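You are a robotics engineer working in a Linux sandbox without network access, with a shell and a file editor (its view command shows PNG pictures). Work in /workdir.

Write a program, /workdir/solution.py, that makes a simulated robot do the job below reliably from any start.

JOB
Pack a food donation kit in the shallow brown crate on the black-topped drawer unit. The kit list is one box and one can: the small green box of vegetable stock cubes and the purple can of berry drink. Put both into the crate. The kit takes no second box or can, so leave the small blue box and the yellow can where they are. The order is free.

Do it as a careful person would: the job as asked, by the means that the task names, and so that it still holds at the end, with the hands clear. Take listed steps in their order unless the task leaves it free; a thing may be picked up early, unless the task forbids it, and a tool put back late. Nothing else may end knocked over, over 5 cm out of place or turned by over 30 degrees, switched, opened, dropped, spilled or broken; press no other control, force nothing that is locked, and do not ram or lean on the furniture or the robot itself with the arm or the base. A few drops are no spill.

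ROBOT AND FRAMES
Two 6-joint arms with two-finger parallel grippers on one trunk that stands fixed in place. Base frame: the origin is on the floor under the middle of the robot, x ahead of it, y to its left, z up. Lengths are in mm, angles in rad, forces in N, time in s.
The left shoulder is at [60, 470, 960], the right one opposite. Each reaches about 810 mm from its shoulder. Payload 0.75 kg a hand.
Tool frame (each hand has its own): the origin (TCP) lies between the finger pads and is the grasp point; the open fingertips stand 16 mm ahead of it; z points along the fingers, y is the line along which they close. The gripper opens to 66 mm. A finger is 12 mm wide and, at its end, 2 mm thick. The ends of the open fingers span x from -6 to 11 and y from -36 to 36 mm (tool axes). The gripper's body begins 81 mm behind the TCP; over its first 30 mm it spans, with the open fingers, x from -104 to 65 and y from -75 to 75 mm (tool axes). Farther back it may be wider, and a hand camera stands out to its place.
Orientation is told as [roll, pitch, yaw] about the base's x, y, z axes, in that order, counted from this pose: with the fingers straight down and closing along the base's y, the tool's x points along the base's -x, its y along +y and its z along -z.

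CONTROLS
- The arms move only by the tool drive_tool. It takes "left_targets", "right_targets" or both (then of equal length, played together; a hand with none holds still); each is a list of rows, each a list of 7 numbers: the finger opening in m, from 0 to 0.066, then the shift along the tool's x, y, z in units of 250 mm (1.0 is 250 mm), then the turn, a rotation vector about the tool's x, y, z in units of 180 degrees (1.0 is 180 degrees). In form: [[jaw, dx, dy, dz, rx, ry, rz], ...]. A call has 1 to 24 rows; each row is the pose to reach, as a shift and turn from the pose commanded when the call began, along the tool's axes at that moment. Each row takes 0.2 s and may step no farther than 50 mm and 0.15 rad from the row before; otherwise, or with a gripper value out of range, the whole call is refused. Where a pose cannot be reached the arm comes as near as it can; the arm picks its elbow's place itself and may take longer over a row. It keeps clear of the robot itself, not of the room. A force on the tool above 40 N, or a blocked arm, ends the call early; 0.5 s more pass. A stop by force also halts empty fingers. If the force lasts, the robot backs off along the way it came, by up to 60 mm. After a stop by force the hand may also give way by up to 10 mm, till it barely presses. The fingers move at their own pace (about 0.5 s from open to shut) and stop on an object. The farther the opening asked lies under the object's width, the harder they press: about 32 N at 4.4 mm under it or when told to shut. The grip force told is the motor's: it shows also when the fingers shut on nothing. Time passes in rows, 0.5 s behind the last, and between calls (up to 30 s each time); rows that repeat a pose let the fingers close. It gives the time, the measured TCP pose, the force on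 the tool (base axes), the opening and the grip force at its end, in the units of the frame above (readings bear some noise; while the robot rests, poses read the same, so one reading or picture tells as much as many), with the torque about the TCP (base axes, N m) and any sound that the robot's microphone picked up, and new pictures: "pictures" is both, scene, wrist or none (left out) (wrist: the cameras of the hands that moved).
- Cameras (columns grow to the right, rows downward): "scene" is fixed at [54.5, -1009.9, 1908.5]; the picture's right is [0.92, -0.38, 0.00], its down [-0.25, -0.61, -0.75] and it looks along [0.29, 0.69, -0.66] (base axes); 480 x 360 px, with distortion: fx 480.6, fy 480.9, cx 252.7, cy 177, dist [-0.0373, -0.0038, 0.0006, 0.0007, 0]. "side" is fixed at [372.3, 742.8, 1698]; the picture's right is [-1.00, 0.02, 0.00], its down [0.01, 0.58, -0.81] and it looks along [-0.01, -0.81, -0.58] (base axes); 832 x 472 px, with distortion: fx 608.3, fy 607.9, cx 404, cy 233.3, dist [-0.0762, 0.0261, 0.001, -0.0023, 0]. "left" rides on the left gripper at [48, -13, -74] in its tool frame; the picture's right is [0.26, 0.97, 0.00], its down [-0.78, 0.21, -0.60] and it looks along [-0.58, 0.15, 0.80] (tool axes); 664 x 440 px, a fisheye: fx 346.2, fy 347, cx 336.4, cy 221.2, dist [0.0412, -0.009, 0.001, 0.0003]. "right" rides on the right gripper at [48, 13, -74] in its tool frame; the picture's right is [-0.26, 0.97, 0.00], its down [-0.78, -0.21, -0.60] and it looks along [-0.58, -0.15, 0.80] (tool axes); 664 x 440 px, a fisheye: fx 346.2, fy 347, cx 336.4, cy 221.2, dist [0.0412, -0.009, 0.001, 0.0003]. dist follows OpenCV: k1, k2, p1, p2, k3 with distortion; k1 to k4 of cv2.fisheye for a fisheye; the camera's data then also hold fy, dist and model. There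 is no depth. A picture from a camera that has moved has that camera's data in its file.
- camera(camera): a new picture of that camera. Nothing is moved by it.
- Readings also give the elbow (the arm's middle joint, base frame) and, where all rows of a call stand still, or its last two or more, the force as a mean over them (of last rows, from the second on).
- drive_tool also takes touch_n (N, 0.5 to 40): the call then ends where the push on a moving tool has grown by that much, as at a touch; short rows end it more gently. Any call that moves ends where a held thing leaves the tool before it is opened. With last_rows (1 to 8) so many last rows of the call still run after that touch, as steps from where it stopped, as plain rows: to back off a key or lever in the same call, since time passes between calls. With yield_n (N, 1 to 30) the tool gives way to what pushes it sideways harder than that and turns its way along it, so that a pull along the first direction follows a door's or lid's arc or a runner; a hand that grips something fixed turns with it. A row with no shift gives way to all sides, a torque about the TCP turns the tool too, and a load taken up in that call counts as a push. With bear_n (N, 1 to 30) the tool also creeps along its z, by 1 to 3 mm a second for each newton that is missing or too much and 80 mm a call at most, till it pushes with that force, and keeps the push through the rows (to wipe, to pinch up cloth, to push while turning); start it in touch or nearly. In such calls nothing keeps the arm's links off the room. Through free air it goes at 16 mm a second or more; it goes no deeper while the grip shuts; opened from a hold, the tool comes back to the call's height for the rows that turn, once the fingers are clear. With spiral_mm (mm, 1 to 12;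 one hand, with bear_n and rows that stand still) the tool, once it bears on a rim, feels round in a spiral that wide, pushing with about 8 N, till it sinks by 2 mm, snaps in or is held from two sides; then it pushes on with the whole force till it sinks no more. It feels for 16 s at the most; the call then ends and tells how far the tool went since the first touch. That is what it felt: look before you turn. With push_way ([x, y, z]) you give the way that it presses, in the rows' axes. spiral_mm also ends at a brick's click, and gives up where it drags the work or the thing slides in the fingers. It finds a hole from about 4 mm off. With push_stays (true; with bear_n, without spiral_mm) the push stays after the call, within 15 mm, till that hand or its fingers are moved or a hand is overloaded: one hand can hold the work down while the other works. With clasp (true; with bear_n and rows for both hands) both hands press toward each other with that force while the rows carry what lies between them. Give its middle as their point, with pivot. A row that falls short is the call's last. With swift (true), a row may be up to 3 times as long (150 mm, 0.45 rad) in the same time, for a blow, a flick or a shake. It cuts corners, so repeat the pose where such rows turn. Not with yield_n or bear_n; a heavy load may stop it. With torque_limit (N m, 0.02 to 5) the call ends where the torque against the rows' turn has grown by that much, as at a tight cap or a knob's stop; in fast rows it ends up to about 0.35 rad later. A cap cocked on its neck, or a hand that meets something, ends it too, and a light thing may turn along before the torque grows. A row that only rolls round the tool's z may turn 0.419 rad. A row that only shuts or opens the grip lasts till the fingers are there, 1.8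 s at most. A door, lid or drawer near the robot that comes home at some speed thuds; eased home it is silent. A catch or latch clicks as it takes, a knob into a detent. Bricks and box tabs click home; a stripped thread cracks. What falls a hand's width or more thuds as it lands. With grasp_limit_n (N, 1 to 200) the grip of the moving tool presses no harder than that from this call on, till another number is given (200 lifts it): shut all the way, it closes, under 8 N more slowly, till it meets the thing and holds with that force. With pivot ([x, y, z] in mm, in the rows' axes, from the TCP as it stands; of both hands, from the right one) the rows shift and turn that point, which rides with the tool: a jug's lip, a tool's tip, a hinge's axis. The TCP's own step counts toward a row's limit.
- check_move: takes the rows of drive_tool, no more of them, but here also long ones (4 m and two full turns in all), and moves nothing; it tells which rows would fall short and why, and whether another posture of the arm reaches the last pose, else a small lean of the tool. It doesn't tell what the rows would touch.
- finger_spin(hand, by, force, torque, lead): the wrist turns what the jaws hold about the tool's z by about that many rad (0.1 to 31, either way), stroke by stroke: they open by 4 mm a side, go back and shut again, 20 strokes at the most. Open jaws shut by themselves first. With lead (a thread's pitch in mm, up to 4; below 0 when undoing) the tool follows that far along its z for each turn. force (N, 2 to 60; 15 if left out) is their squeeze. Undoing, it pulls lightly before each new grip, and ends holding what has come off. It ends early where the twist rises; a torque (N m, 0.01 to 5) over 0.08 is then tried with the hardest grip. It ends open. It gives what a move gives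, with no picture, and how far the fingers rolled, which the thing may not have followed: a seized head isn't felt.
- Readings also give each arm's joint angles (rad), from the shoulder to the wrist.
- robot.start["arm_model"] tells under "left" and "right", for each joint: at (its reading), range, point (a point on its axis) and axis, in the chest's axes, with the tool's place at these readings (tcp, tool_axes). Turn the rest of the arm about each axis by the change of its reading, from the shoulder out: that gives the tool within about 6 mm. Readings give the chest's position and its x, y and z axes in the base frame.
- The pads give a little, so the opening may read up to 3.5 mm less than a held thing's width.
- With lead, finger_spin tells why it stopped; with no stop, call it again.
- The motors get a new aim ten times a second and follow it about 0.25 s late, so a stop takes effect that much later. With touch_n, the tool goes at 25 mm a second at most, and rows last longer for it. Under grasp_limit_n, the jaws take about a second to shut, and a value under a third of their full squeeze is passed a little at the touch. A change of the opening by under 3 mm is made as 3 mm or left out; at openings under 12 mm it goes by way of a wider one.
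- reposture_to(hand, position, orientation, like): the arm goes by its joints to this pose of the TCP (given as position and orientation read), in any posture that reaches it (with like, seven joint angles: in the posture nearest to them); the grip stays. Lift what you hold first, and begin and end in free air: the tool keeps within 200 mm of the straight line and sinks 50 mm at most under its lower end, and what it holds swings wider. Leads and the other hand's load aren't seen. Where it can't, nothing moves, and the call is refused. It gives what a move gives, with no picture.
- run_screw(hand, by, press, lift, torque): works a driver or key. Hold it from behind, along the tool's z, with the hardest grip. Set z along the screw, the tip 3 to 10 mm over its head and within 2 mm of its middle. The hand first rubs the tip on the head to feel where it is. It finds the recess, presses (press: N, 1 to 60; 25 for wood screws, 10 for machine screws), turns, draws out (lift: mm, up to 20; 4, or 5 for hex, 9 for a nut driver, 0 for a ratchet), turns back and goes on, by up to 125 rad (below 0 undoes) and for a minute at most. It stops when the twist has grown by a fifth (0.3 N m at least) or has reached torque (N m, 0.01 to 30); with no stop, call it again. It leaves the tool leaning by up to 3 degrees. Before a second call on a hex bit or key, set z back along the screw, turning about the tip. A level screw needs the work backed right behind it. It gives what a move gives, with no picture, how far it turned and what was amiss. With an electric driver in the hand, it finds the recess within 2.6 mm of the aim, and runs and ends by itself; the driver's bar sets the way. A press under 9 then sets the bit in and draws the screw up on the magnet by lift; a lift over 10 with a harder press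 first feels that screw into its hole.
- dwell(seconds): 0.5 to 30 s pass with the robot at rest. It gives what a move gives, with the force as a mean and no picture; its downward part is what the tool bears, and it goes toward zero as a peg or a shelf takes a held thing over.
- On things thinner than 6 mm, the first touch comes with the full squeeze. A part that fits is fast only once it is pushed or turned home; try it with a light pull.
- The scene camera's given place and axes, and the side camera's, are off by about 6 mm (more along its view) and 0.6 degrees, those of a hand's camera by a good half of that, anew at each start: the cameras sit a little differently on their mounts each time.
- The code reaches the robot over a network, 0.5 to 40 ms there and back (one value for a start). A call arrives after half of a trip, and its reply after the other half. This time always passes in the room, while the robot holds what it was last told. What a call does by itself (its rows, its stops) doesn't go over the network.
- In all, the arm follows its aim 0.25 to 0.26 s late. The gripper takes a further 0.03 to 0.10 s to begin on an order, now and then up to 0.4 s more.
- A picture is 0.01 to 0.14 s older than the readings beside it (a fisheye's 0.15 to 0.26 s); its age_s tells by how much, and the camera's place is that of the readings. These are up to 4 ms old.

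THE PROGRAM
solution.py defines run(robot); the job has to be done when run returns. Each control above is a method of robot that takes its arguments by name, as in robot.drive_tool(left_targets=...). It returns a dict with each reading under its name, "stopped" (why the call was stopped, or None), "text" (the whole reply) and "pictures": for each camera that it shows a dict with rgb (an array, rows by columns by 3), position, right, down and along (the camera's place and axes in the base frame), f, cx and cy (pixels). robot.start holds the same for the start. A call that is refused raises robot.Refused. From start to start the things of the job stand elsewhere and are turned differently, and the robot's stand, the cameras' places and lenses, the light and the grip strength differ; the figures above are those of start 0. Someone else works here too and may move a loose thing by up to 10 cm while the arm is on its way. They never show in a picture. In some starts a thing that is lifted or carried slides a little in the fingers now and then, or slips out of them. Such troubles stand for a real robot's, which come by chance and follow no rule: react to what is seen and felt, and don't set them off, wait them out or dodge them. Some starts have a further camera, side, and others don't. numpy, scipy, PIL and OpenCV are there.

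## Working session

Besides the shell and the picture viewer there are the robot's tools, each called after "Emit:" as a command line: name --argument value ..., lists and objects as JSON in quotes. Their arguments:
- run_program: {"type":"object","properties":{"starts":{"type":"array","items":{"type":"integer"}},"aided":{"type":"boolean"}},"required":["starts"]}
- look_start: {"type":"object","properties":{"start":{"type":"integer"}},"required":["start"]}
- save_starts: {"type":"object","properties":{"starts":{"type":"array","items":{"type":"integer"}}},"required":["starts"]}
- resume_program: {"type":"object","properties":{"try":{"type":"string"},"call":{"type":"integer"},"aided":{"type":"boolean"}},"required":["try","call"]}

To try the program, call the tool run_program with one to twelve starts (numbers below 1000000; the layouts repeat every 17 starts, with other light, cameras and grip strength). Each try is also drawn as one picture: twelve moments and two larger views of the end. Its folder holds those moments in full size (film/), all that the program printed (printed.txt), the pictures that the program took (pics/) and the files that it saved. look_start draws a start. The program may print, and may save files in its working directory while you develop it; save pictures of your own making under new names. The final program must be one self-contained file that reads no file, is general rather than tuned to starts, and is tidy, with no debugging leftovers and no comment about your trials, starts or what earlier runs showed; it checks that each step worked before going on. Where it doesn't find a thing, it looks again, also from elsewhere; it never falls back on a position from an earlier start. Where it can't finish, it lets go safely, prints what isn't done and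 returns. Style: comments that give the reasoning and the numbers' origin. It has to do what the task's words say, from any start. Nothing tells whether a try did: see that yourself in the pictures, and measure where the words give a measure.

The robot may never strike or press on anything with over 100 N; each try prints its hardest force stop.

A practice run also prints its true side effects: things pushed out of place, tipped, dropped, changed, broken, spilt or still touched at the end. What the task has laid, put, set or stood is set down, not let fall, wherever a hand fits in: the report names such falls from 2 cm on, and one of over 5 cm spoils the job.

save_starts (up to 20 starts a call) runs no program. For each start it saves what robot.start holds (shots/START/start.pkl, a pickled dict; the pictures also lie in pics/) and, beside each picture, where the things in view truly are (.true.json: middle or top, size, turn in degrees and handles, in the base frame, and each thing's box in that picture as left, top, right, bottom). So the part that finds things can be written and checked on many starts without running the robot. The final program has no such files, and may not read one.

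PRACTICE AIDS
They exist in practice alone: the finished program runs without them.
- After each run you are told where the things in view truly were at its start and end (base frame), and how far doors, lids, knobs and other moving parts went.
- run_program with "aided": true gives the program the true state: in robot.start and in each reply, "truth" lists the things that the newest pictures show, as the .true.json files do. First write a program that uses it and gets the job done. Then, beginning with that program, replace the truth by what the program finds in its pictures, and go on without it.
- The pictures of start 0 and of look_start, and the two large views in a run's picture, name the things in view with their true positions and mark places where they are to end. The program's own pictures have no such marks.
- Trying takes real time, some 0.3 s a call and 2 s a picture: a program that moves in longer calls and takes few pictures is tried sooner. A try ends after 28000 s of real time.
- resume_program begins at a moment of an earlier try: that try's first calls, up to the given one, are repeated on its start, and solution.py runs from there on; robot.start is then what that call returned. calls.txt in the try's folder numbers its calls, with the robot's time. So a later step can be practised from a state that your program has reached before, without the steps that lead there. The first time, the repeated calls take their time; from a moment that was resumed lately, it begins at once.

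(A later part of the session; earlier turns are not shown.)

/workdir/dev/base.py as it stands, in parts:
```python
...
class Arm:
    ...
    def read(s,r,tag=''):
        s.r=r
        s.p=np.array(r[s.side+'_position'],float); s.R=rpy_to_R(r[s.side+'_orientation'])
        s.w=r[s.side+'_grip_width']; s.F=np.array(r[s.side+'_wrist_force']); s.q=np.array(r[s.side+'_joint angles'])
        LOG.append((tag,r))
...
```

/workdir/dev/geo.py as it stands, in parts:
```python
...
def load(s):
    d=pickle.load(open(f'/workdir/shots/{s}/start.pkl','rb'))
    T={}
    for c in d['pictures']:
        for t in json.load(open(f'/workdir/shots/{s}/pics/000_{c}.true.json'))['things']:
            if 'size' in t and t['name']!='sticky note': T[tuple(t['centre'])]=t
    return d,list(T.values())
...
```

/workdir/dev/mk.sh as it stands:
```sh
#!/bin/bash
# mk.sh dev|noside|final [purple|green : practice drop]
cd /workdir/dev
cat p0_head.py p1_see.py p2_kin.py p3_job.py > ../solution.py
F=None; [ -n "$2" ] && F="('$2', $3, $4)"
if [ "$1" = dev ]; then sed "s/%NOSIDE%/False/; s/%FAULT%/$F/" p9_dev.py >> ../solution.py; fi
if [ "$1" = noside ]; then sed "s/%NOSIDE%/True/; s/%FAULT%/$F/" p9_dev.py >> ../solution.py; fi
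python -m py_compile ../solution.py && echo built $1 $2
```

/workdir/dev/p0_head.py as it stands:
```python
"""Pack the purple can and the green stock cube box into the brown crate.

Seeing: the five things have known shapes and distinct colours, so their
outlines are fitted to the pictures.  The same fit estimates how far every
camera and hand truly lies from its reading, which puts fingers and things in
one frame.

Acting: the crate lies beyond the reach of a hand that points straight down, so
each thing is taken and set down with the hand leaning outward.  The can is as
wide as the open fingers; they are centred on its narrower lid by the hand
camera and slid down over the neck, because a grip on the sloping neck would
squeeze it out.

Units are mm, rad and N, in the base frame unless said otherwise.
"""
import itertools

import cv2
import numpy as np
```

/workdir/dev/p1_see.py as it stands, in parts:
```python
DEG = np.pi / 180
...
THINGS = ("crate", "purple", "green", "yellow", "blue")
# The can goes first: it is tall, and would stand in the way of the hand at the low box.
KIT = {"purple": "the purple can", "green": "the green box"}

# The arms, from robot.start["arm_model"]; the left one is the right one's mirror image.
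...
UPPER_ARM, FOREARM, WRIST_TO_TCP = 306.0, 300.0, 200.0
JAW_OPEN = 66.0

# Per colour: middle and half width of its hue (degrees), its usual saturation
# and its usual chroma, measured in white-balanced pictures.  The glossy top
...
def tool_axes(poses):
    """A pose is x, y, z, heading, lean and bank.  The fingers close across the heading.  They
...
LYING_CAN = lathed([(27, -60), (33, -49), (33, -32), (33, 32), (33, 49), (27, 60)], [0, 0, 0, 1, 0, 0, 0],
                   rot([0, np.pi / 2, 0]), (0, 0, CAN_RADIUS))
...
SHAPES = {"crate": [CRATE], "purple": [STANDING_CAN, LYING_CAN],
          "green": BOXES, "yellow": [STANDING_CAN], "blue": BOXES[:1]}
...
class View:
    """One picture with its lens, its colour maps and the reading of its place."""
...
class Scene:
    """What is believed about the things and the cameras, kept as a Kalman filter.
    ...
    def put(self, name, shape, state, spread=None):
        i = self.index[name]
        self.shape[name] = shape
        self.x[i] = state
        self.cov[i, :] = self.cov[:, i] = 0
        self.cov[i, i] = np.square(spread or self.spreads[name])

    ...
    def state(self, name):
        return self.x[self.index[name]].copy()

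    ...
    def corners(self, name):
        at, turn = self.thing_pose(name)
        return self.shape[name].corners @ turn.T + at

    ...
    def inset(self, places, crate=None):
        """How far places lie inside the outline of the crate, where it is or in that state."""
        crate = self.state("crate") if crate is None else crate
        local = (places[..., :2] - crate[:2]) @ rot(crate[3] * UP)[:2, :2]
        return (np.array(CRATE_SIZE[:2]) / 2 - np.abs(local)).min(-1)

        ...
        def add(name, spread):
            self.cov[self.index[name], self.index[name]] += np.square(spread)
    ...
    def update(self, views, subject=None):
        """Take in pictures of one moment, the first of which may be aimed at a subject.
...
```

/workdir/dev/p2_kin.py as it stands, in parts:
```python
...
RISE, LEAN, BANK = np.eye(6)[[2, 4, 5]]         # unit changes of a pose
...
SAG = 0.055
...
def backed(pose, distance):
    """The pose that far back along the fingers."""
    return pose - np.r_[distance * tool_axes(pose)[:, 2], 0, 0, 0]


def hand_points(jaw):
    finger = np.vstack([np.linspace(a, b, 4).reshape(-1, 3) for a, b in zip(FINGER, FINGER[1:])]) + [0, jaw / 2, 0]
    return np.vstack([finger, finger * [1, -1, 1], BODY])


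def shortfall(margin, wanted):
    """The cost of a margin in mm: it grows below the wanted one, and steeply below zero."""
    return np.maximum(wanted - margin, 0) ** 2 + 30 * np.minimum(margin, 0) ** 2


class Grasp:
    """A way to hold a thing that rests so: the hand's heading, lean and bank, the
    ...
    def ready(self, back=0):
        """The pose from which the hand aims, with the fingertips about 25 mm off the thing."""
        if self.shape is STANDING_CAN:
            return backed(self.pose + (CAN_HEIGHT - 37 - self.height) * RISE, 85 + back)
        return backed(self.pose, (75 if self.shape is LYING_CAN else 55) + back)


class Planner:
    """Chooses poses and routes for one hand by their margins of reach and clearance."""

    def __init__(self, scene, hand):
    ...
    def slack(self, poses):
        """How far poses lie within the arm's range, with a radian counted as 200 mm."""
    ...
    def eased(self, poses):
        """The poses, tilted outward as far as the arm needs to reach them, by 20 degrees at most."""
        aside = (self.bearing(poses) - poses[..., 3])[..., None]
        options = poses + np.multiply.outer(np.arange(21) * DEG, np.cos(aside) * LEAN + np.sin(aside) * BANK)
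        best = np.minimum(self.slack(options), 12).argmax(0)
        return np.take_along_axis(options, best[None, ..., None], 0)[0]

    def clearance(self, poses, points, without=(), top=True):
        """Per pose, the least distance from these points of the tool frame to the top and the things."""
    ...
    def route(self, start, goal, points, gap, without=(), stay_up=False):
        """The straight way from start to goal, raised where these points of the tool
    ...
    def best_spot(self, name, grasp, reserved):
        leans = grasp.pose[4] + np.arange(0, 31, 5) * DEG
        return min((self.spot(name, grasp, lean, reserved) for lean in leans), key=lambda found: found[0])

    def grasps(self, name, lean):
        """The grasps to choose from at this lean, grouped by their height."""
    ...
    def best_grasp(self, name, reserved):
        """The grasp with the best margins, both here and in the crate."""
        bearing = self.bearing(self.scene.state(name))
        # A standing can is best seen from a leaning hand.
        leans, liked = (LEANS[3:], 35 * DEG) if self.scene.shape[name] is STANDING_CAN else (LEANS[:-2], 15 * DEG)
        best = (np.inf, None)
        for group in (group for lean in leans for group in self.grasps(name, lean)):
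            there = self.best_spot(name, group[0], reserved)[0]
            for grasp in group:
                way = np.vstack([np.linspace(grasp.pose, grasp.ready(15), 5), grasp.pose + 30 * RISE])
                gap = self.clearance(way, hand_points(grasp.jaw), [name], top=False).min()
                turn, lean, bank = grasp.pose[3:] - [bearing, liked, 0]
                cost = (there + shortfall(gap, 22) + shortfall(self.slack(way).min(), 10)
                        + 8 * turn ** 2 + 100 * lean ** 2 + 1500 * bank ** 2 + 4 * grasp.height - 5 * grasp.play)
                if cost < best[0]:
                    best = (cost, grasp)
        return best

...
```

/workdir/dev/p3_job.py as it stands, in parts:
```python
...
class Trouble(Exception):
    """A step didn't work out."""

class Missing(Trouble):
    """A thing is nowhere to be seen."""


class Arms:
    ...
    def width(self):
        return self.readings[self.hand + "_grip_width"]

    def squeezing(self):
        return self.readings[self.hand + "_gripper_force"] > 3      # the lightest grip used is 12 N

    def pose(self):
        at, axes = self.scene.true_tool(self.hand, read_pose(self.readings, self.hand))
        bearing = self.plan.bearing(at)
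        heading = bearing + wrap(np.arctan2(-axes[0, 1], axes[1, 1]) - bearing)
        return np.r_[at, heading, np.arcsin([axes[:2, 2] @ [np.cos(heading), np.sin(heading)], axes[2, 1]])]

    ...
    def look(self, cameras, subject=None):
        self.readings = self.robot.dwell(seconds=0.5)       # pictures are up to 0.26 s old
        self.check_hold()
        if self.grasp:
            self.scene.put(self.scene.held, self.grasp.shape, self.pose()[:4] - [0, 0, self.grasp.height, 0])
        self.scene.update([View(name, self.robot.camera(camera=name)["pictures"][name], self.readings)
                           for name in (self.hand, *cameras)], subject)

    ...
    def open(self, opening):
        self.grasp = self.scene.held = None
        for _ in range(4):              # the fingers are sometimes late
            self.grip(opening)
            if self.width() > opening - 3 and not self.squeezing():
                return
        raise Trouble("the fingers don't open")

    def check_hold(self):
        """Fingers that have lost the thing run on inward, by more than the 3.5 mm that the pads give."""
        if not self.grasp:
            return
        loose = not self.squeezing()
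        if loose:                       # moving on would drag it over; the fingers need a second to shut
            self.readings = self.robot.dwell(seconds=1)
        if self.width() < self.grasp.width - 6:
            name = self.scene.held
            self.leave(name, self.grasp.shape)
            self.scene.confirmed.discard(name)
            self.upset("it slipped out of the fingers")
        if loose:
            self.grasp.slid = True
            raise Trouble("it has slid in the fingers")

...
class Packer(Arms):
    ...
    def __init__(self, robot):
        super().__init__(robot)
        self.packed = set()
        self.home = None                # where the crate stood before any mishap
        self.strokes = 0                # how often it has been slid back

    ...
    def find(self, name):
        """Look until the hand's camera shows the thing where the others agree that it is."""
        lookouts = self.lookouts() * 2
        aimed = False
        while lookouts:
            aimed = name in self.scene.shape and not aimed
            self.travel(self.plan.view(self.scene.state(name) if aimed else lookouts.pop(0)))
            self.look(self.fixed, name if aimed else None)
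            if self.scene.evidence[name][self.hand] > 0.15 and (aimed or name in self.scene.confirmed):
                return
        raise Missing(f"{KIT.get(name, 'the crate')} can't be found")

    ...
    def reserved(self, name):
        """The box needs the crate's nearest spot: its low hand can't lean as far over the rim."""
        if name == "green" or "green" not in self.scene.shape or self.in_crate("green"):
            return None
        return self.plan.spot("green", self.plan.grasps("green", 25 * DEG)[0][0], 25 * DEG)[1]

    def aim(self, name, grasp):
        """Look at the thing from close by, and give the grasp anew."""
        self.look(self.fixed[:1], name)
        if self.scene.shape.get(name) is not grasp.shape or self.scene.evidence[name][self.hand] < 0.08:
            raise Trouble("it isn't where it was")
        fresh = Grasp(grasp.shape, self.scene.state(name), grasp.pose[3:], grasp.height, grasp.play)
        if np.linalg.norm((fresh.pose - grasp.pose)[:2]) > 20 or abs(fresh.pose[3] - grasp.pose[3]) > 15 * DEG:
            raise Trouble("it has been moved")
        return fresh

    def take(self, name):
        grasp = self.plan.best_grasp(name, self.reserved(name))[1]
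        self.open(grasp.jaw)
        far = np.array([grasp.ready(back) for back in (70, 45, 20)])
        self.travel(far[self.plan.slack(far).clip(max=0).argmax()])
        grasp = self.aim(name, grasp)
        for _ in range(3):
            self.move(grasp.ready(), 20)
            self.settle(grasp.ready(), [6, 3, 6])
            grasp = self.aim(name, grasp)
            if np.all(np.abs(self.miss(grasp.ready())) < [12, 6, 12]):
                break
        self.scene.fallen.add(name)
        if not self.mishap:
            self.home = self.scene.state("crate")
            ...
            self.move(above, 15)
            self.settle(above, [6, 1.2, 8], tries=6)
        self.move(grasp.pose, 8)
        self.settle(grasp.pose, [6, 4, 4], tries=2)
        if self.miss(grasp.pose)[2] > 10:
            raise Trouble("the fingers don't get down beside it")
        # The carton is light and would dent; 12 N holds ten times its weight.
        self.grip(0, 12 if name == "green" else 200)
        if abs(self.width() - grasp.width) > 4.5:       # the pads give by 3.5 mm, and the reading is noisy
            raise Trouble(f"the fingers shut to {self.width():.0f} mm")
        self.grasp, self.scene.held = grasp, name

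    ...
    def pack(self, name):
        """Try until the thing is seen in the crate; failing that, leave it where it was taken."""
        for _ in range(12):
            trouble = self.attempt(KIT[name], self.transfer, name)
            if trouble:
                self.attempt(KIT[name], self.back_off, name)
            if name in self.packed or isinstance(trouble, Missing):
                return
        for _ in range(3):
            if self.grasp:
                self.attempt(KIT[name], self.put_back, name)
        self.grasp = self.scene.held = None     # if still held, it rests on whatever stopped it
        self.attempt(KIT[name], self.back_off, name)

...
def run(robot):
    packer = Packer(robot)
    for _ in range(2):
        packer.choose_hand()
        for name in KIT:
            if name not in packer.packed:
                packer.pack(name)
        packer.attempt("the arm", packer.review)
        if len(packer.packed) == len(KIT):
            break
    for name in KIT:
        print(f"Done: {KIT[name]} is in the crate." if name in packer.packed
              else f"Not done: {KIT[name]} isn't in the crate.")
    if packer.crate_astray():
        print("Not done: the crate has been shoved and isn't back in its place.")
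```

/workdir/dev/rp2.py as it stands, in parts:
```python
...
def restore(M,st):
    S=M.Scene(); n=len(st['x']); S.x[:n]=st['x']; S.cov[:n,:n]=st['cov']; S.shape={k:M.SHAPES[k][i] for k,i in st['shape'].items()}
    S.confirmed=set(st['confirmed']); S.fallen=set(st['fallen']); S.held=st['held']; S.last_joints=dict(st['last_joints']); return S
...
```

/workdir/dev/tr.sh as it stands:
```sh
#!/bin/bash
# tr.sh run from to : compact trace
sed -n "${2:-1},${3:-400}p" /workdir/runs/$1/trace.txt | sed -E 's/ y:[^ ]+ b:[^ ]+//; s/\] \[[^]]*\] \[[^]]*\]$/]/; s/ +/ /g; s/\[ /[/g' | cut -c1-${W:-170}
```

Emit:
run_program --starts '[41,34,42]'

```text
start 41: the program ran to its end; ended at 124 s after 111 calls; force stops 0; side effects: none; picture: runs/023_start41/film.png
truly, at the start (base frame, mm): stock cube box middle [388.0, 183.0, 930.0], turned -30.0 degrees; onion tray middle [446.0, 406.0, 940.0], turned -94.0 degrees; drink can middle [398.0, 44.0, 962.0], turned 117.0 degrees; stock cube box middle [621.0, 139.0, 930.0], turned 57.0 degrees; drink can middle [494.0, 45.0, 962.0], turned 101.0 degrees; sticky note middle [445.0, 586.0, 1385.0], turned 0.0 degrees; fridge door middle [327.0, 835.0, 1065.0], turned to 0.0 degrees (shut 0.0, open 100.0); top kitchen drawer middle [500.0, 287.0, 784.0], slid to 0.0 (shut 0.0, open 400.0)
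truly, at the end (base frame, mm): stock cube box middle [537.0, 414.0, 934.0], turned -7.0 degrees; onion tray middle [448.0, 406.0, 940.0], turned -94.0 degrees; drink can middle [385.0, 435.0, 942.0], turned 85.0 degrees; stock cube box middle [621.0, 139.0, 930.0], turned 57.0 degrees; drink can middle [494.0, 45.0, 962.0], turned 101.0 degrees; sticky note middle [445.0, 586.0, 1385.0], turned 0.0 degrees; fridge door middle [327.0, 835.0, 1065.0], turned to 0.0 degrees (shut 0.0, open 100.0); top kitchen drawer middle [500.0, 287.0, 784.0], slid to 0.0 (shut 0.0, open 400.0)
truly, parts that move: fridge door turns from 0 (shut) to 100 (open) degrees: 0 at the start, 0 to 0 on the way, 0 at the end; top kitchen drawer slides from 0 (shut) to 400 (open) mm: 0 at the start, 0 to 0 on the way, 0 at the end; second kitchen drawer slides from 0 (shut) to 400 (open) mm: 0 at the start, 0 to 0 on the way, 0 at the end; third kitchen drawer slides from 0 (shut) to 400 (open) mm: 0 at the start, 0 to 0 on the way, 0 at the end
the purple can: it slipped out of the fingers
Done: the purple can is in the crate.
Done: the green box is in the crate.

start 34: the program ran to its end; ended at 131 s after 110 calls; force stops 0; side effects: none; picture: runs/023_start34/film.png
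truly, at the start (base frame, mm): stock cube box middle [369.0, -260.0, 930.0], turned -84.0 degrees; onion tray middle [629.0, -97.0, 940.0], turned 54.0 degrees; drink can middle [295.0, -186.0, 962.0], turned -146.0 degrees; stock cube box middle [500.0, -310.0, 930.0], turned -110.0 degrees; drink can middle [475.0, -423.0, 962.0], turned -143.0 degrees
truly, at the end (base frame, mm): stock cube box middle [511.0, -67.0, 934.0], turned -138.0 degrees; onion tray middle [629.0, -97.0, 940.0], turned 54.0 degrees; drink can middle [632.0, -142.0, 966.0], turned 143.0 degrees; stock cube box middle [500.0, -310.0, 930.0], turned -110.0 degrees; drink can middle [475.0, -423.0, 962.0], turned -143.0 degrees
truly, parts that move: top kitchen drawer slides from 0 (shut) to 400 (open) mm: 0 at the start, 0 to 0 on the way, 0 at the end; second kitchen drawer slides from 0 (shut) to 400 (open) mm: 0 at the start, 0 to 0 on the way, 0 at the end; third kitchen drawer slides from 0 (shut) to 400 (open) mm: 0 at the start, 0 to 0 on the way, 0 at the end
the purple can: it slipped out of the fingers
Done: the purple can is in the crate.
Done: the green box is in the crate.

start 42: the program ran to its end; ended at 99 s after 87 calls; force stops 0; side effects: none; picture: runs/023_start42/film.png
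truly, at the start (base frame, mm): stock cube box middle [324.0, -134.0, 930.0], turned -46.0 degrees; onion tray middle [700.0, -103.0, 940.0], turned -136.0 degrees; drink can middle [303.0, -221.0, 962.0], turned 98.0 degrees; stock cube box middle [509.0, -250.0, 930.0], turned 117.0 degrees; drink can middle [369.0, -288.0, 962.0], turned 135.0 degrees
truly, at the end (base frame, mm): stock cube box middle [593.0, -52.0, 934.0], turned 39.0 degrees; onion tray middle [702.0, -102.0, 940.0], turned -137.0 degrees; drink can middle [675.0, -143.0, 966.0], turned 96.0 degrees; stock cube box middle [509.0, -250.0, 930.0], turned 117.0 degrees; drink can middle [369.0, -288.0, 962.0], turned 135.0 degrees
truly, parts that move: top kitchen drawer slides from 0 (shut) to 400 (open) mm: 0 at the start, 0 to 0 on the way, 0 at the end; second kitchen drawer slides from 0 (shut) to 400 (open) mm: 0 at the start, 0 to 0 on the way, 0 at the end; third kitchen drawer slides from 0 (shut) to 400 (open) mm: 0 at the start, 0 to 0 on the way, 0 at the end
Done: the purple can is in the crate.
Done: the green box is in the crate.
```

```bash
cd /workdir/dev; for r in 41 34; do W=175 ./tr.sh 023_start$r 14 52 | grep -v "open/grip\|back_off"; echo; done
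```

```text
 19 t= 22.9 take/grip n= 3 -> [402.1 45.3 961. ] -51 35 -0 e=[2.2 1. 0.7] F=[2.1 -2.5 5.7] w=64.8 g=33.0 
 20 t= 24.6 bring/carry n= 5 -> [402.2 45.9 988.6] -51 31 0 e=[0.2 0.5 -32.7] F=[1.5 -2.7 -13.9] w=64.8 g=33.0 
 21 t= 27.1 bring/carry n=22 -> [395.4 149.8 1050.3] -39 33 1 e=[16.7 -295.1 -36.9] F=[3.2 -4.6 5.7] w=0.0 g=25.5 STOP stopped in row 7 (left hand): the held thing left the to
 26 t= 34.1 find/travel n= 5 -> [349.7 192.2 1157.7] -43 6 -0 e=[-2.5 1.1 2.2] F=[-12.3 10.6 -12. ] w=66.0 g=0.0 
 LOOK c:449,410,87(0.6/1.1/1.2) p:299,121,-13!1(0.9/0.8/0.6) g:390,184,-29(0.7/1.0/0.6) [3.6 7. -2.4]
 GRASP purple 112 [298.5 120.6 932.5] [-12.9 15. 0. ] 66.0 28
 32 t= 41.4 take/travel n= 7 -> [262.6 127.3 1070.9] -13 15 0 e=[0.7 -1.7 -1.8] F=[3.5 -9.8 7.1] w=66.0 g=0.1 
 LOOK c:448,410,86(0.5/1.0) p:299,121,-13!1(1.0/0.8) g:391,185,-29(1.1/1.0) [-2.9 9.2 -2.2]
 36 t= 44.4 take n= 4 -> [278.9 126.3 1014.3] -13 16 -1 e=[-0.7 -0.8 7.5] F=[-1.3 -1.4 5.7] w=66.0 g=0.0 
 37 t= 45.1 take/settle n= 1 -> [279.2 125.4 1004.3] -13 15 -0 e=[-1.4 -0.7 7.3] F=[-1. -1.2 7.3] w=66.0 g=0.0 
 LOOK c:450,411,87(0.2/0.9) p:298,121,-13!1(0.9/0.7) g:391,185,-30(0.7/1.0) [-2. 7.7 -1.6]
 41 t= 49.3 take n=10 -> [300.1 118.9 934. ] -13 15 0 e=[0.7 -2.2 8.3] F=[-0.2 -1.3 7.3] w=66.0 g=0.0 
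 42 t= 50.7 take/grip n= 3 -> [300.5 118.7 933. ] -13 15 0 e=[1.1 -2.4 7.3] F=[-1.7 2.5 7. ] w=61.6 g=33.0 
 43 t= 53.0 bring/carry n= 8 -> [300.8 117.3 1015. ] -13 14 2 e=[0.3 -1.3 -18.3] F=[2.1 -2.9 -12.3] w=61.6 g=32.3 
 44 t= 56.9 bring/carry n=17 -> [370.9 445.3 1069.3] -5 14 -1 e=[-1.1 -0.7 -7.6] F=[-0.6 -0.4 -8.6] w=61.6 g=32.9 
 LOOK c:449,410,87(0.1/1.1/0.6) p:371,446,-5!1(1.3/-0.0/0.0) g:390,186,-30(0.7/1.1/0.7) [3.9 3.6 -1.3]
 SPOT purple [371.9 446. 937. ] [-4.4 15. 0. ]
 49 t= 60.3 set_down n= 6 -> [371.3 444.7 1000.1] -4 15 -1 e=[-0.6 -1.2 3.1] F=[-0.7 0.6 4. ] w=61.6 g=32.7 
 50 t= 61.7 set_down n= 4 -> [371.3 444.4 979.4] -4 15 -1 e=[-0.6 -1.5 2.4] F=[-0.3 1.1 4. ] w=61.6 g=32.3 
 51 t= 62.8 set_down n= 3 -> [371.4 444.4 964.5] -4 15 -1 e=[-0.5 -1.5 2.5] F=[-0.1 1.8 4.2] w=61.6 g=32.6 
 52 t= 64.0 set_down n= 3 -> [371.8 444.1 950.8] -4 15 -1 e=[-0.1 -1.8 1.8] F=[-0.1 1. 4.3] w=61.6 g=32.3 
 53 t= 64.9 set_down n= 2 -> [372.1 443.8 944.1] -5 15 -1 e=[0.2 -2.1 2.1] F=[-1.2 1.8 4.1] w=61.6 g=32.1 
 54 t= 65.7 set_down n= 1 -> [373.2 443.7 940.3] -5 15 -1 e=[1.3 -2.2 3.3] F=[-0.4 -0.5 4.5] w=61.6 g=32.5 
 55 t= 66.4 set_down n= 1 -> [374.5 443.5 937.2] -5 16 -1 e=[2.6 -2.4 5.3] F=[-0.1 1.6 12.3] w=61.6 g=32.1 
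 56 t= 67.2 set_down n= 1 -> [376. 443.3 936.9] -5 17 -1 e=[4.1 -2.6 10. ] F=[0.4 0.6 20.2] w=61.6 g=32.5 
 57 t= 67.9 set_down n= 1 -> [378.1 443.1 936.3] -5 17 -1 e=[6.2 -2.8 14.5] F=[-4.1 2.1 24.6] w=61.6 g=32.4 
 58 t= 69.3 set_down n= 4 -> [378.4 442.3 936.6] -5 18 -1 e=[0.3 -0.8 0.3] F=[-0.7 1.3 5. ] w=61.4 g=31.8 
 60 t= 71.8 set_down/withdraw n= 3 -> [377. 439.4 946.5] -4 16 -2 e=[-1.6 -1.4 -9.9] F=[2.8 -0.6 -9.4] w=66.0 g=0.0 
 61 t= 73.3 set_down/withdraw n= 5 -> [351.6 442.7 1013.1] -5 17 -3 e=[0. -2.7 -9. ] F=[2.5 -0.4 -8.9] w=66.0 g=0.1 
 62 t= 75.1 find/travel n= 6 -> [317.1 448. 1154.1] -5 6 -1 e=[-1.8 0.5 -1.3] F=[-8.7 1.8 -10.1] w=66.0 g=0.1 
 LOOK c:450,410,87(0.9/1.0/0.5) p:377,441,-6!1(1.0/0.7/0.7) g:390,186,-30(0.8/1.1/0.7) [2.2 3.6 -1.4]
 67 t= 80.4 find/travel n=13 -> [343. 226.3 1158.5] -40 6 -0 e=[-1.5 1.4 3. ] F=[-9.8 10.2 -11.7] w=66.0 g=0.0 
 LOOK c:449,409,87(0.6/1.0/1.1) p:376,441,-7!1(0.5/0.7/0.7) g:389,185,-30(0.7/1.0/0.4) [4.8 6.9 -2.7]

 19 t= 23.5 take/grip n= 3 -> [294.5 -187.4 962.5] 31 50 0 e=[1.2 0.1 4.7] F=[-2.7 -0.6 5.6] w=65.2 g=23.2 
 20 t= 24.9 bring/carry n= 4 -> [293.7 -189.3 998.3] 30 48 -1 e=[-1. -2.1 -14.1] F=[4.1 2.1 -12.4] w=65.2 g=22.6 
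 21 t= 27.5 bring/carry n=21 -> [379.9 -162. 1048.6] 31 50 0 e=[-264.7 -79.9 -49.1] F=[1.3 1.1 2.9] w=0.0 g=18.5 STOP stopped in row 6 (right hand): the held thing left the to
 26 t= 36.3 find/travel n= 9 -> [335.3 -203.2 1157.2] 44 5 -0 e=[-1.5 0.2 1.6] F=[-10.9 -8.7 -11.7] w=65.5 g=0.0 
 LOOK c:633,-97,54(1.0/0.6/1.3) p:345,-175,27(0.2/0.3/0.6) g:372,-262,-84(0.9/0.7/0.3) [-2.1 -1.9 -1.4]
 GRASP purple 245 [344.9 -174.7 963.2] [91. 35. 0.] 66.0 58
 32 t= 44.9 take/travel n=13 -> [348.1 -262.9 1111. ] 91 35 -0 e=[1.6 0.7 0.9] F=[5.3 3.7 4.6] w=65.5 g=0.0 
 LOOK c:635,-97,54(0.7/0.6) p:345,-175,25(0.7/0.3) g:372,-263,-83(0.0/0.7) [4.6 -1.3 1.5]
 36 t= 47.9 take n= 4 -> [343.3 -226.9 1058.4] 91 35 -0 e=[-0.7 -2.2 6.4] F=[0.5 -1.3 5.9] w=65.5 g=0.1 
 LOOK c:635,-97,54(0.5/0.6) p:344,-176,34(0.8/0.3) g:372,-263,-82(0.0/0.7) [4.8 0.8 1. ]
 40 t= 50.8 take n= 4 -> [341.8 -176.5 1043.5] 91 35 0 e=[-3.4 -2.6 1. ] F=[-9.5 -6.9 -3. ] w=65.5 g=0.0 
 41 t= 51.6 take/settle n= 1 -> [344.7 -174.3 1047.2] 91 35 0 e=[-2.7 -1.3 0.2] F=[-9.4 -7.2 -4.4] w=65.5 g=0.0 
 42 t= 54.3 take n=11 -> [346.1 -172.9 970.7] 91 35 -1 e=[-0.7 1.4 8. ] F=[1.4 1. 6.6] w=65.8 g=0.2 
 43 t= 55.2 take/settle n= 1 -> [344.9 -176. 963.6] 91 35 0 e=[0.2 0.9 8.5] F=[2.1 0.6 6.4] w=65.8 g=0.9 
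 44 t= 56.3 take/grip n= 3 -> [344.9 -176.1 963.1] 91 35 0 e=[0.2 0.8 8. ] F=[-0.6 0.1 6.4] w=65.2 g=22.9 
 45 t= 58.2 bring/carry n= 6 -> [344.2 -176.2 1017.4] 91 34 2 e=[-0.5 0. -15.8] F=[2.4 1.6 -12.1] w=65.0 g=22.1 
 46 t= 62.1 bring/carry n=16 -> [634.8 -150.7 1089.5] 29 47 0 e=[-1.9 -0.4 -7.6] F=[-22.9 -12.5 -11.4] w=65.0 g=22.0 
 LOOK c:635,-98,54(0.1/0.5/1.2) p:635,-151,30(3.3/0.6/0.4) g:372,-262,-85(0.0/0.1/0.7) [-4.2 -3.4 -0.3]
 SPOT purple [636.8 -150.3 967. ] [29. 35. 0.]
 51 t= 65.5 set_down n= 6 -> [637.7 -150.1 1026.7] 29 40 0 e=[1. 0.2 -0.3] F=[-0.7 -1.7 0.9] w=65.0 g=22.3 
 52 t= 66.8 set_down n= 4 -> [636.3 -150.8 1003.2] 29 38 0 e=[-0.5 -0.5 -3.7] F=[-17.9 -11.1 -6.6] w=65.0 g=22.0 
 53 t= 68.0 set_down n= 3 -> [636.6 -149.1 987.7] 29 36 0 e=[-0.2 1.1 -4.3] F=[-13.7 -8.6 -4.6] w=65.0 g=22.5 
 54 t= 69.1 set_down n= 3 -> [637.9 -148.7 986.9] 29 37 0 e=[1.1 1.7 7.9] F=[6.4 2.3 7.7] w=65.0 g=22.3 
 55 t= 70.0 set_down n= 2 -> [638.5 -148.6 986.6] 29 37 0 e=[1.8 1.8 14.5] F=[-9.1 -5.3 3.8] w=65.0 g=21.9 
 56 t= 70.8 set_down n= 1 -> [638.8 -148.5 986.5] 29 37 0 e=[2.1 1.9 19.4] F=[-14.6 -9. 4.3] w=65.0 g=22.1 
 57 t= 72.1 set_down n= 4 -> [639.1 -148.1 986.1] 29 37 0 e=[0.3 0.4 -0.4] F=[11.5 6.5 7.2] w=65.0 g=22.2 
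 59 t= 75.3 set_down/withdraw n= 3 -> [640.8 -147.3 1004.8] 29 37 0 e=[1.4 1. -11.1] F=[-12.4 -8.4 -7.1] w=66.1 g=0.1 
 60 t= 76.8 set_down/withdraw n= 5 -> [596.2 -172. 1039. ] 29 35 1 e=[3.9 2.7 -18.9] F=[22. 11.8 3.5] w=66.1 g=0.1 
 61 t= 78.4 find/travel n= 5 -> [535.8 -206.2 1104.1] 29 23 0 e=[5.6 2.4 -18.8] F=[2.3 -0.5 -6.9] w=66.1 g=0.1 
 LOOK c:635,-98,54(0.6/0.5/1.2) p:639,-144,27(0.7/0.2/0.6) g:372,-262,-85(0.0/0.4/0.7) [-3.4 -2.7 0.6]
 66 t= 83.5 find/travel n=13 -> [327.4 -293.9 1152.1] 34 5 0 e=[5.3 1.6 -3.5] F=[11.8 6.2 6.6] w=66.1 g=0.1 
 LOOK c:635,-98,54(0.8/0.5/1.2) p:639,-143,28(0.8/0.2/0.6) g:372,-262,-84(0.9/0.8/0.7) [-1. -4.3 -0. ]
 GRASP green 88 [371.8 -262.3 939.8] [95.9 20. 0. ] 56.0 36.0
```

```bash
cd /workdir; ls runs/022_start42/film; python - <<'E'
import cv2,glob,numpy as np
fs=sorted(glob.glob('runs/022_start42/film/*.png')); print([cv2.imread(f).shape for f in fs[:2]])
ims=[]
for f in fs[:12]:
    im=cv2.imread(f); h,w=im.shape[:2]; im=cv2.resize(im[int(h*.3):int(h*.9),int(w*.25):int(w*.75)],(330,297)); cv2.putText(im,f.split('/')[-1][:-4],(3,14),0,.5,(0,255,0),1); ims.append(im)
cv2.imwrite('dev/t.png',np.vstack([np.hstack(ims[i:i+4]) for i in range(0,len(ims)//4*4,4)]))
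E
```

```text
00_0s.png
01_8s.png
02_14s.png
03_14s.png
04_19s.png
05_26s.png
06_31s.png
07_36s.png
08_41s.png
09_41s.png
10_46s.png
11_47s.png
[(400, 640, 3), (400, 640, 3)]
```

View /workdir/dev/t.png

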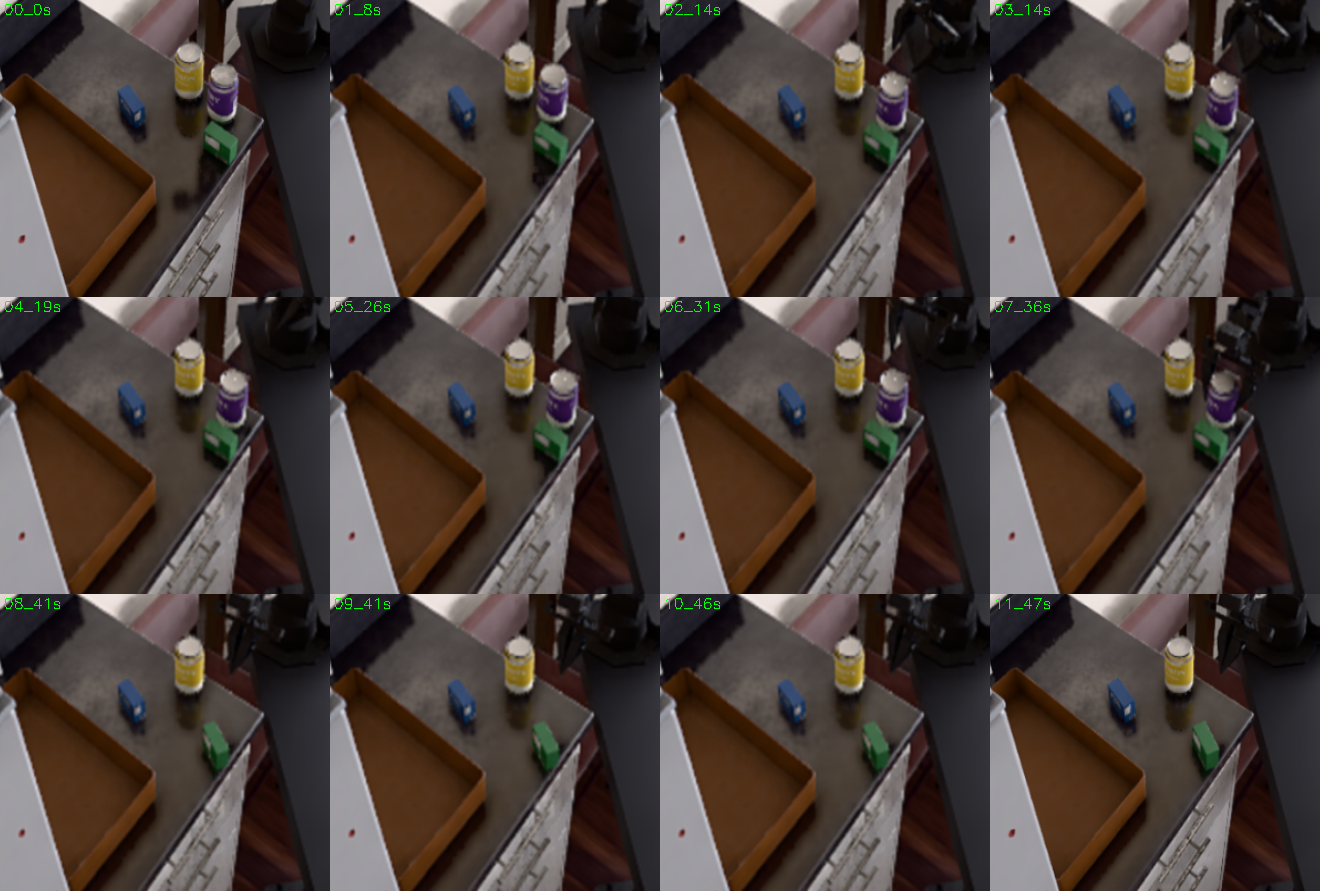

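```bash
cd /workdir/dev; cat pl3.py; cat > dt.py <<'E'
import sys,time,t1 as M,numpy as np,pickle,os
from geo import load
from t1 import *
np.set_printoptions(precision=0,suppress=True,linewidth=220)
def scene(s):
    f=f'/tmp/sc{s}.pkl'; import rp2
    if not os.path.exists(f):
        d,T=load(s); S=Scene(); S.update([View(c,p,d) for c,p in d['pictures'].items()])
        pickle.dump(dict(x=S.x,cov=S.cov,shape={n:0 for n in S.shape},confirmed=S.confirmed,fallen=set(),held=None,last_joints={}),open(f,'wb'))
    return rp2.restore(M,pickle.load(open(f,'rb')))
def setup(s):
    S=scene(s); P=Planner(S,'left' if s%17==7 else 'right')
    res=P.spot('green',P.grasps('green',25*DEG)[0][0],25*DEG)[1]
    g=P.best_grasp('purple',res)[1]; spot=P.best_spot('purple',g,res)[1]
    return S,P,g,spot,np.vstack([hand_points(g.width),g.load])
def prof(S,way,g):
    ins=S.inset(way); k=np.argmax(ins>35)
    return ' '.join(f'{z:.0f}' for z in (way[:k+1,2]-g.pose[2]))
if __name__=='__main__':
    for s in eval(sys.argv[1]):
        S,P,g,spot,pts=setup(s)
        way=P.route(g.pose,spot,pts,22,['purple'],True)
        print(s,prof(S,way,g))
E
python dt.py "range(17)"
```

```text
from t1 import *
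for s in eval(sys.argv[1]):
    d,T=load(s); N=named(T,d); S=Scene(); h='left' if s%17==7 else 'right'
    for n in THINGS:
        t=np.radians(N[n].get('yaw',0)); c=N[n]['centre']
        if n=='crate': b=np.arctan2(c[1],c[0]); t=b+wrap(t-b,np.pi)
        S.put(n,SHAPES[n][0],[*c[:2],905,t])
    P=Planner(S,h); res=P.spot('green',P.grasps('green',25*DEG)[0][0],25*DEG)[1]; out=f'{s:2d} r={np.linalg.norm(S.state("crate")[:2]-P.shoulder[:2]):.0f}'
    for n in ('purple','green'):
        t0=time.time(); c,g=P.best_grasp(n,res); c2,p=P.best_spot(n,g,res); res=None; hp=hand_points(g.jaw)
        out+=f" | {n[0]} h={g.height:.0f} lean {g.pose[4]/DEG:.0f}/{p[4]/DEG:.0f} bank {g.pose[5]/DEG:.0f} cost {c-6*g.height:.0f} gap {P.clearance(g.pose,hp,[n],False):.0f}/{P.clearance(p,hp,[n],False):.0f} sl {P.slack(p):.0f} in {S.inset(p):.0f} {time.time()-t0:.1f}s"
        S.put(n,SHAPES[n][0],[*p[:2],912,p[3]])
    print(out)
0 50 50 50 51 71 101 121 121 122 122 132 132 132
1 40 50 80 101 101 101 101 122 122 122 122 122 123
2 90 100 101 111 121 131 132 132 132 132 133 133
3 50 50 50 51 51 51 51 51 51 52 52 82 112 122 133 133 133 133 133 133
4 50 60 90 91 101 101 101 102 122 122 132 132 133 133 133 133
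5 50 50 51 51 51 51 52 82 112 132 133 133 133 133 134
6 40 50 50 51 51 81 81 111 122 122 122 122 122 123 123
7 60 60 60 91 101 101 101 101 102 102 112 122 122 122 123 123
8 140 150 150 151 151 151 151 151 152 152 152 152 152 153 153 153 153 153 154
9 80 100 100 121 121 121 121 122 132 132 132
10 50 50 50 81 91 101 101 101 102 102 122 122 132 133 133 133 133
11 50 50 50 81 101 101 101 102 112 132 132 133 133 133 133
12 50 50 50 61 91 101 101 102 102 102 102 112 133 133 133 133 133 134
13 50 50 50 51 51 51 51 51 52 82 112 122 132 133 133 133 133 133
14 50 50 50 51 51 61 91 122 122 132 132 133 133 133
15 50 50 50 51 51 51 61 92 122 132 132 133 133 133 133
16 50 80 90 101 101 101 111 122 132 132 132 133 133 133
```

```bash
cd /workdir/dev; cat > dt2.py <<'E'
from dt import *
def line(stops):
    legs=[np.linspace(a,b,2+int(max(np.linalg.norm((b-a)[:2])/20,abs(b-a)[3]/.15))) for a,b in zip(stops,stops[1:])]
    return np.vstack([legs[0]]+[l[1:] for l in legs[1:]])
def route(P,L,points,gap,without):
    rises=np.arange(0,221,10); count=len(L)
    sag=SAG*np.linalg.norm(L[:,:2]-P.shoulder[:2],axis=1,keepdims=True)*RISE
    gaps=[P.clearance(P.eased(L+r*RISE)-sag,points,without) for r in rises]
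    needed=np.maximum.accumulate(rises[np.minimum(gaps,gap).argmax(0)])
    apart=np.abs(np.subtract.outer(np.arange(count),np.arange(count)))
    return P.eased(L+(needed-30*(apart-1).clip(0)).max(1,keepdims=True)*RISE)
def detour(P,start,goal,points,gap,without):
    S=P.scene
    targets=[S.state(n)[:2] for n in S.shape if n not in without]+list(S.corners('crate')[:8:2,:2])
    best=(np.inf,None)
    for t,sh in [(goal[:2],.5)]+list(itertools.product(targets,(.25,.5,.75,1))):
        via=start.copy(); via[:2]+=sh*(t-start[:2])
        a,b=np.linalg.norm((via-start)[:2]),np.linalg.norm((goal-via)[:2]); via[2:]+=(goal-start)[2:]*a/(a+b)
        L=line([start,via,goal])
        high=np.maximum.accumulate(P.clearance(L+25*RISE,points,without,top=False)<gap)
        cost=(a+b)/len(L)*(np.sum(high&(S.inset(L)<35))+.15*len(L))+shortfall(P.slack(L+100*RISE).min(),0)/100
        if cost<best[0]: best=(cost,L,via)
    return best
for s in eval(sys.argv[1]):
    S,P,g,spot,pts=setup(s); gap=12
    pts=np.vstack([hand_points(g.width),g.load])-10*tool_axes(g.pose)[2]
    print(s,'straight',prof(S,route(P,line([g.pose,spot]),pts,gap,['purple']),g))
    t=time.time(); c,L,via=detour(P,g.pose,spot,pts,gap,['purple'])
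    print('  via',via[:2],prof(S,route(P,L,pts,gap,['purple']),g),f'{time.time()-t:.1f}s')
E
python dt2.py "range(17)"
```

```text
0 straight 50 50 50 51 61 91 121 121 122 122 132 132 132
  via [ 436. -173.] 50 50 50 51 51 51 61 91 121 122 122 132 132 132 133 0.1s
1 straight 40 40 70 101 101 101 101 112 122 122 122 122 123
  via [ 267. -134.] 40 40 50 51 61 91 101 101 122 122 122 122 122 123 0.1s
2 straight 70 100 101 101 121 131 132 132 132 132 133 133
  via [ 610. -117.] 60 90 101 121 131 131 132 132 132 132 0.1s
3 straight 50 50 50 51 51 51 51 51 51 52 52 62 92 122 133 133 133 133 133 133
  via [ 429. -202.] 50 50 50 51 51 51 51 51 51 52 52 52 52 62 92 123 133 133 133 133 133 0.1s
4 straight 50 50 50 81 91 91 91 92 112 122 132 132 133 133 133 133
  via [ 367. -123.] 50 50 50 51 51 51 51 61 92 122 132 132 133 133 133 133 0.1s
5 straight 50 50 51 51 51 51 52 72 102 132 133 133 133 133 134
  via [ 417. -221.] 50 50 50 51 51 51 51 52 72 102 132 133 133 133 133 134 0.1s
6 straight 40 50 50 51 51 51 61 91 122 122 122 122 122 123 123
  via [ 469. -217.] 40 50 50 51 51 51 61 91 122 122 122 122 122 122 123 0.1s
7 straight 60 60 60 71 101 101 101 101 102 102 112 122 122 122 123 123
  via [317. 166.] 60 60 60 61 61 61 61 81 91 92 92 102 112 112 113 113 113 0.1s
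8 straight 80 100 100 101 101 101 101 101 102 102 102 102 122 133 133 133 133 133 134
  via [ 601. -135.] 70 100 100 101 101 101 101 101 102 102 102 122 132 133 133 133 133 133 0.1s
9 straight 60 90 100 111 121 121 121 122 122 122 122
  via [463. -78.] 50 60 90 120 121 121 121 121 121 0.1s
10 straight 50 50 50 51 81 101 101 101 102 102 112 122 132 133 133 133 133
  via [ 343. -265.] 40 40 40 50 51 71 101 101 101 102 102 102 122 122 133 133 133 133 0.1s
11 straight 50 50 50 71 101 101 101 102 112 132 132 133 133 133 133
  via [572. -67.] 50 50 50 71 101 101 101 112 132 132 132 133 133 133 0.1s
12 straight 50 50 50 51 71 101 101 102 102 102 102 102 133 133 133 133 133 134
  via [392.  72.] 50 50 50 50 51 51 51 51 61 71 102 132 132 132 132 132 132 133 133 133 133 0.1s
13 straight 50 50 50 51 51 51 51 51 52 62 92 122 132 133 133 133 133 133
  via [ 581. -149.] 50 50 50 51 51 51 51 51 61 92 122 122 132 132 132 133 133 0.1s
14 straight 50 50 50 51 51 61 91 122 122 132 132 133 133 133
  via [ 584. -149.] 50 50 50 51 51 61 91 122 132 132 132 133 133 0.1s
15 straight 50 50 50 51 51 51 51 72 102 132 132 133 133 133 133
  via [ 533. -175.] 50 50 50 51 51 51 51 72 102 132 132 132 133 133 133 0.1s
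16 straight 50 60 90 91 91 91 91 122 132 132 132 133 133 133
  via [560. -86.] 50 50 50 51 61 91 121 132 132 132 132 133 0.1s
```

```bash
cd /workdir/dev; cat > dt3.py <<'E'
from dt import *
from dt2 import line,route
for s in eval(sys.argv[2]):
    S=scene(s); P=Planner(S,'left' if s%17==7 else 'right')
    c1,g1=P.best_grasp('green',None); sp=P.best_spot('green',g1,None)[1]
    way=np.linspace(g1.pose,g1.ready(15),5); gap=P.clearance(way,hand_points(g1.jaw),['green'],False).min()
    far=P.clearance(np.array([g1.ready(b) for b in (70,45,20)]),hand_points(g1.jaw),['green'],False)
    gw=P.route(g1.pose,sp,np.vstack([hand_points(g1.width),g1.load]),22,['green'],True)
    sh=S.shape.pop('purple'); c0,g0=P.best_grasp('green',None); S.shape['purple']=sh
    S.put('green',SHAPES['green'][0],[*sp[:2],909,sp[3]])
    c,g=P.best_grasp('purple',None); spot=P.best_spot('purple',g,None)[1]
    pts=np.vstack([hand_points(g.width),g.load])-10*tool_axes(g.pose)[2]
    print(s,f'green {c1:.0f} (alone {c0:.0f}) gap {gap:.0f} {far} top {gw[:,2].max()-g1.pose[2]:.0f} | can {c:.0f} h{g.height} lean {g.pose[4]/DEG:.0f}:',prof(S,route(P,line([g.pose,spot]),pts,12,['purple']),g))
E
python dt3.py "[]" "range(17)"
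```

```text
0 green 86 (alone 86) gap 32 [92. 79. 67.] top 135 | can 228 h58 lean 30: 50 50 51 51 61 91 122 122 122 122 133 133 133
1 green 161 (alone 81) gap 19 [70. 62. 54.] top 125 | can 228 h58 lean 35: 40 40 40 51 51 51 81 112 122 122 122 122 123
2 green 1230 (alone 135) gap -0 [51. 38. 30.] top 172 | can 251 h58 lean 35: 50 50 81 111 131 132 132 132 133 133 133
3 green 336 (alone 244) gap 17 [67. 58. 47.] top 137 | can 246 h58 lean 45: 50 50 50 51 51 51 51 52 52 82 112 132 133 133 133 133 134
4 green 135 (alone 85) gap 18 [76. 66. 55.] top 135 | can 228 h58 lean 35: 50 50 50 51 51 51 61 92 122 122 122 133 133 133 133
5 green 163 (alone 163) gap 83 [141. 128. 116.] top 134 | can 229 h58 lean 35: 50 50 51 51 51 51 52 82 112 132 133 133 133 134 134
6 green 243 (alone 102) gap 10 [59. 52. 44.] top 124 | can 228 h58 lean 35: 50 50 50 51 51 61 91 121 122 122 122 122 123
7 green 75 (alone 75) gap 31 [87. 73. 63.] top 124 | can 228 h58 lean 35: 60 60 60 61 61 61 61 61 62 82 112 122 122 122 123 123 123
8 green 272 (alone 272) gap 24 [84. 71. 58.] top 134 | can 273 h68 lean 45: 70 100 100 101 101 101 101 101 102 102 102 122 133 133 133 133 133
9 green 124 (alone 113) gap 17 [79. 60. 46.] top 134 | can 228 h58 lean 35: 50 60 91 121 121 121 122 122 122 122
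10 green 186 (alone 77) gap 19 [74. 70. 57.] top 137 | can 228 h58 lean 35: 50 50 50 51 51 81 91 92 92 122 122 123 133 133 133
11 green 247 (alone 247) gap 18 [63. 46. 34.] top 137 | can 240 h58 lean 40: 50 50 51 51 51 51 72 102 132 132 133 133 133 134
12 green 371 (alone 234) gap 23 [65. 45. 28.] top 140 | can 246 h58 lean 45: 50 50 50 51 51 51 51 52 52 62 92 123 133 133 133 133 134 134
13 green 154 (alone 154) gap 28 [98. 77. 58.] top 137 | can 235 h58 lean 35: 50 50 50 51 51 51 51 52 82 112 122 122 133 133 133 133
14 green 396 (alone 83) gap 10 [59. 48. 39.] top 145 | can 228 h58 lean 35: 50 50 51 51 61 91 122 122 122 132 133 133
15 green 246 (alone 246) gap 38 [97. 87. 70.] top 137 | can 263 h58 lean 45: 50 50 50 51 51 51 51 72 102 132 132 133 133 133 133
16 green 105 (alone 103) gap 36 [95. 84. 78.] top 135 | can 228 h58 lean 35: 50 50 51 51 61 91 122 132 132 132 133 133
```

```bash
cd /workdir/dev; cp p3_job.py p3_job.v7; cp p2_kin.py p2_kin.v7; cp p1_see.py p1_see.v8; python - <<'E'
def edit(p,pairs):
    s=open(p).read()
    for a,b in pairs:
        assert s.count(a)==1,a
        s=s.replace(a,b)
    open(p,'w').write(s)
edit('p0_head.py',[('''squeeze it out.
''','''squeeze it out.  The box goes first where it can: otherwise the can would be
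lifted over it near the top's edge, and might roll off if it slipped from there.
''')])
edit('p1_see.py',[('''# The can goes first: it is tall, and would stand in the way of the hand at the low box.
KIT = {"purple": "the purple can", "green": "the green box"}
''','''KIT = {"green": "the green box", "purple": "the purple can"}
''')])
edit('p2_kin.py',[
('''        return backed(self.pose, (75 if self.shape is LYING_CAN else 55) + back)
''','''        return backed(self.pose, (75 if self.shape is LYING_CAN else 55) + back)

    def way(self):
        """The poses that the hand passes as it comes in and lifts off."""
        return np.vstack([np.linspace(self.pose, self.ready(15), 5), self.pose + 30 * RISE])
'''),
('''                way = np.vstack([np.linspace(grasp.pose, grasp.ready(15), 5), grasp.pose + 30 * RISE])
                gap = self.clearance(way, hand_points(grasp.jaw), [name], top=False).min()
''','''                gap = self.clearance(grasp.way(), hand_points(grasp.jaw), [name], top=False).min()
'''),
('shortfall(self.slack(way).min(), 10)','shortfall(self.slack(grasp.way()).min(), 10)'),
])
edit('p3_job.py',[
('''class Missing(Trouble):
    """A thing is nowhere to be seen."""
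''','''class Postponed(Trouble):
    """It is no use trying the step again right now."""
'''),
('raise Missing(','raise Postponed('),
('isinstance(trouble, Missing)','isinstance(trouble, Postponed)'),
('''        self.packed = set()
''','''        self.packed, self.begun = set(), set()
'''),
('''        grasp = self.plan.best_grasp(name, self.reserved(name))[1]
''','''        grasp = self.plan.best_grasp(name, self.reserved(name))[1]
        if "purple" not in self.begun:  # 18 mm covers the errors of the aim, the arm and the hand's shape
            others = set(THINGS) - {"purple"}
            if self.plan.clearance(grasp.way(), hand_points(grasp.jaw), others, top=False).min() < 18:
                raise Postponed("the can is in the way, and goes first")
'''),
('''        self.look(self.fixed[:1], name)
        if self.scene.shape.get(name) is not grasp.shape or self.scene.evidence[name][self.hand] < 0.08:
            raise Trouble("it isn't where it was")
        fresh = Grasp(grasp.shape, self.scene.state(name), grasp.pose[3:], grasp.height, grasp.play)
        if np.linalg.norm((fresh.pose - grasp.pose)[:2]) > 20 or abs(fresh.pose[3] - grasp.pose[3]) > 15 * DEG:
            raise Trouble("it has been moved")
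        return fresh
''','''        places = {other: self.scene.state(other)[:2] for other in self.scene.shape}
        self.look(self.fixed[:1], name)
        if self.scene.shape.get(name) is not grasp.shape or self.scene.evidence[name][self.hand] < 0.08:
            raise Trouble("it isn't where it was")
        fresh = Grasp(grasp.shape, self.scene.state(name), grasp.pose[3:], grasp.height, grasp.play)
        shift = max(np.linalg.norm(self.scene.state(other)[:2] - place) for other, place in places.items())
        if shift > 20 or abs(fresh.pose[3] - grasp.pose[3]) > 15 * DEG:     # the planned gaps no longer hold
            raise Trouble("something has been moved")
        return fresh
'''),
('''        if abs(self.width() - grasp.width) > 4.5:       # the pads give by 3.5 mm, and the reading is noisy
''','''        if abs(self.width() - grasp.width) > PAD_GIVE or not self.squeezing():
'''),
('''        """Fingers that have lost the thing run on inward, by more than the 3.5 mm that the pads give."""
''','''        """Fingers that have lost the thing run on inward, by more than the pads give."""
'''),
('self.grasp.width - 6:','self.grasp.width - PAD_GIVE - 1:'),
('''        for _ in range(12):
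            trouble''','''        self.begun.add(name)
        for _ in range(12):
            trouble'''),
('''        for name in KIT:
            if name not in packer.packed:
''','''        for name in ("green", "purple", "green"):       # the box may have to wait for the can
            if name not in packer.packed:
'''),
])
edit('p1_see.py',[('JAW_OPEN = 66.0\n','JAW_OPEN = 66.0\nPAD_GIVE = 6.0                      # told as 3.5 mm; a round can sinks in a little farther\n')])
edit('p9_dev.py',[])
E
./mk.sh dev
```

```text
built dev
```

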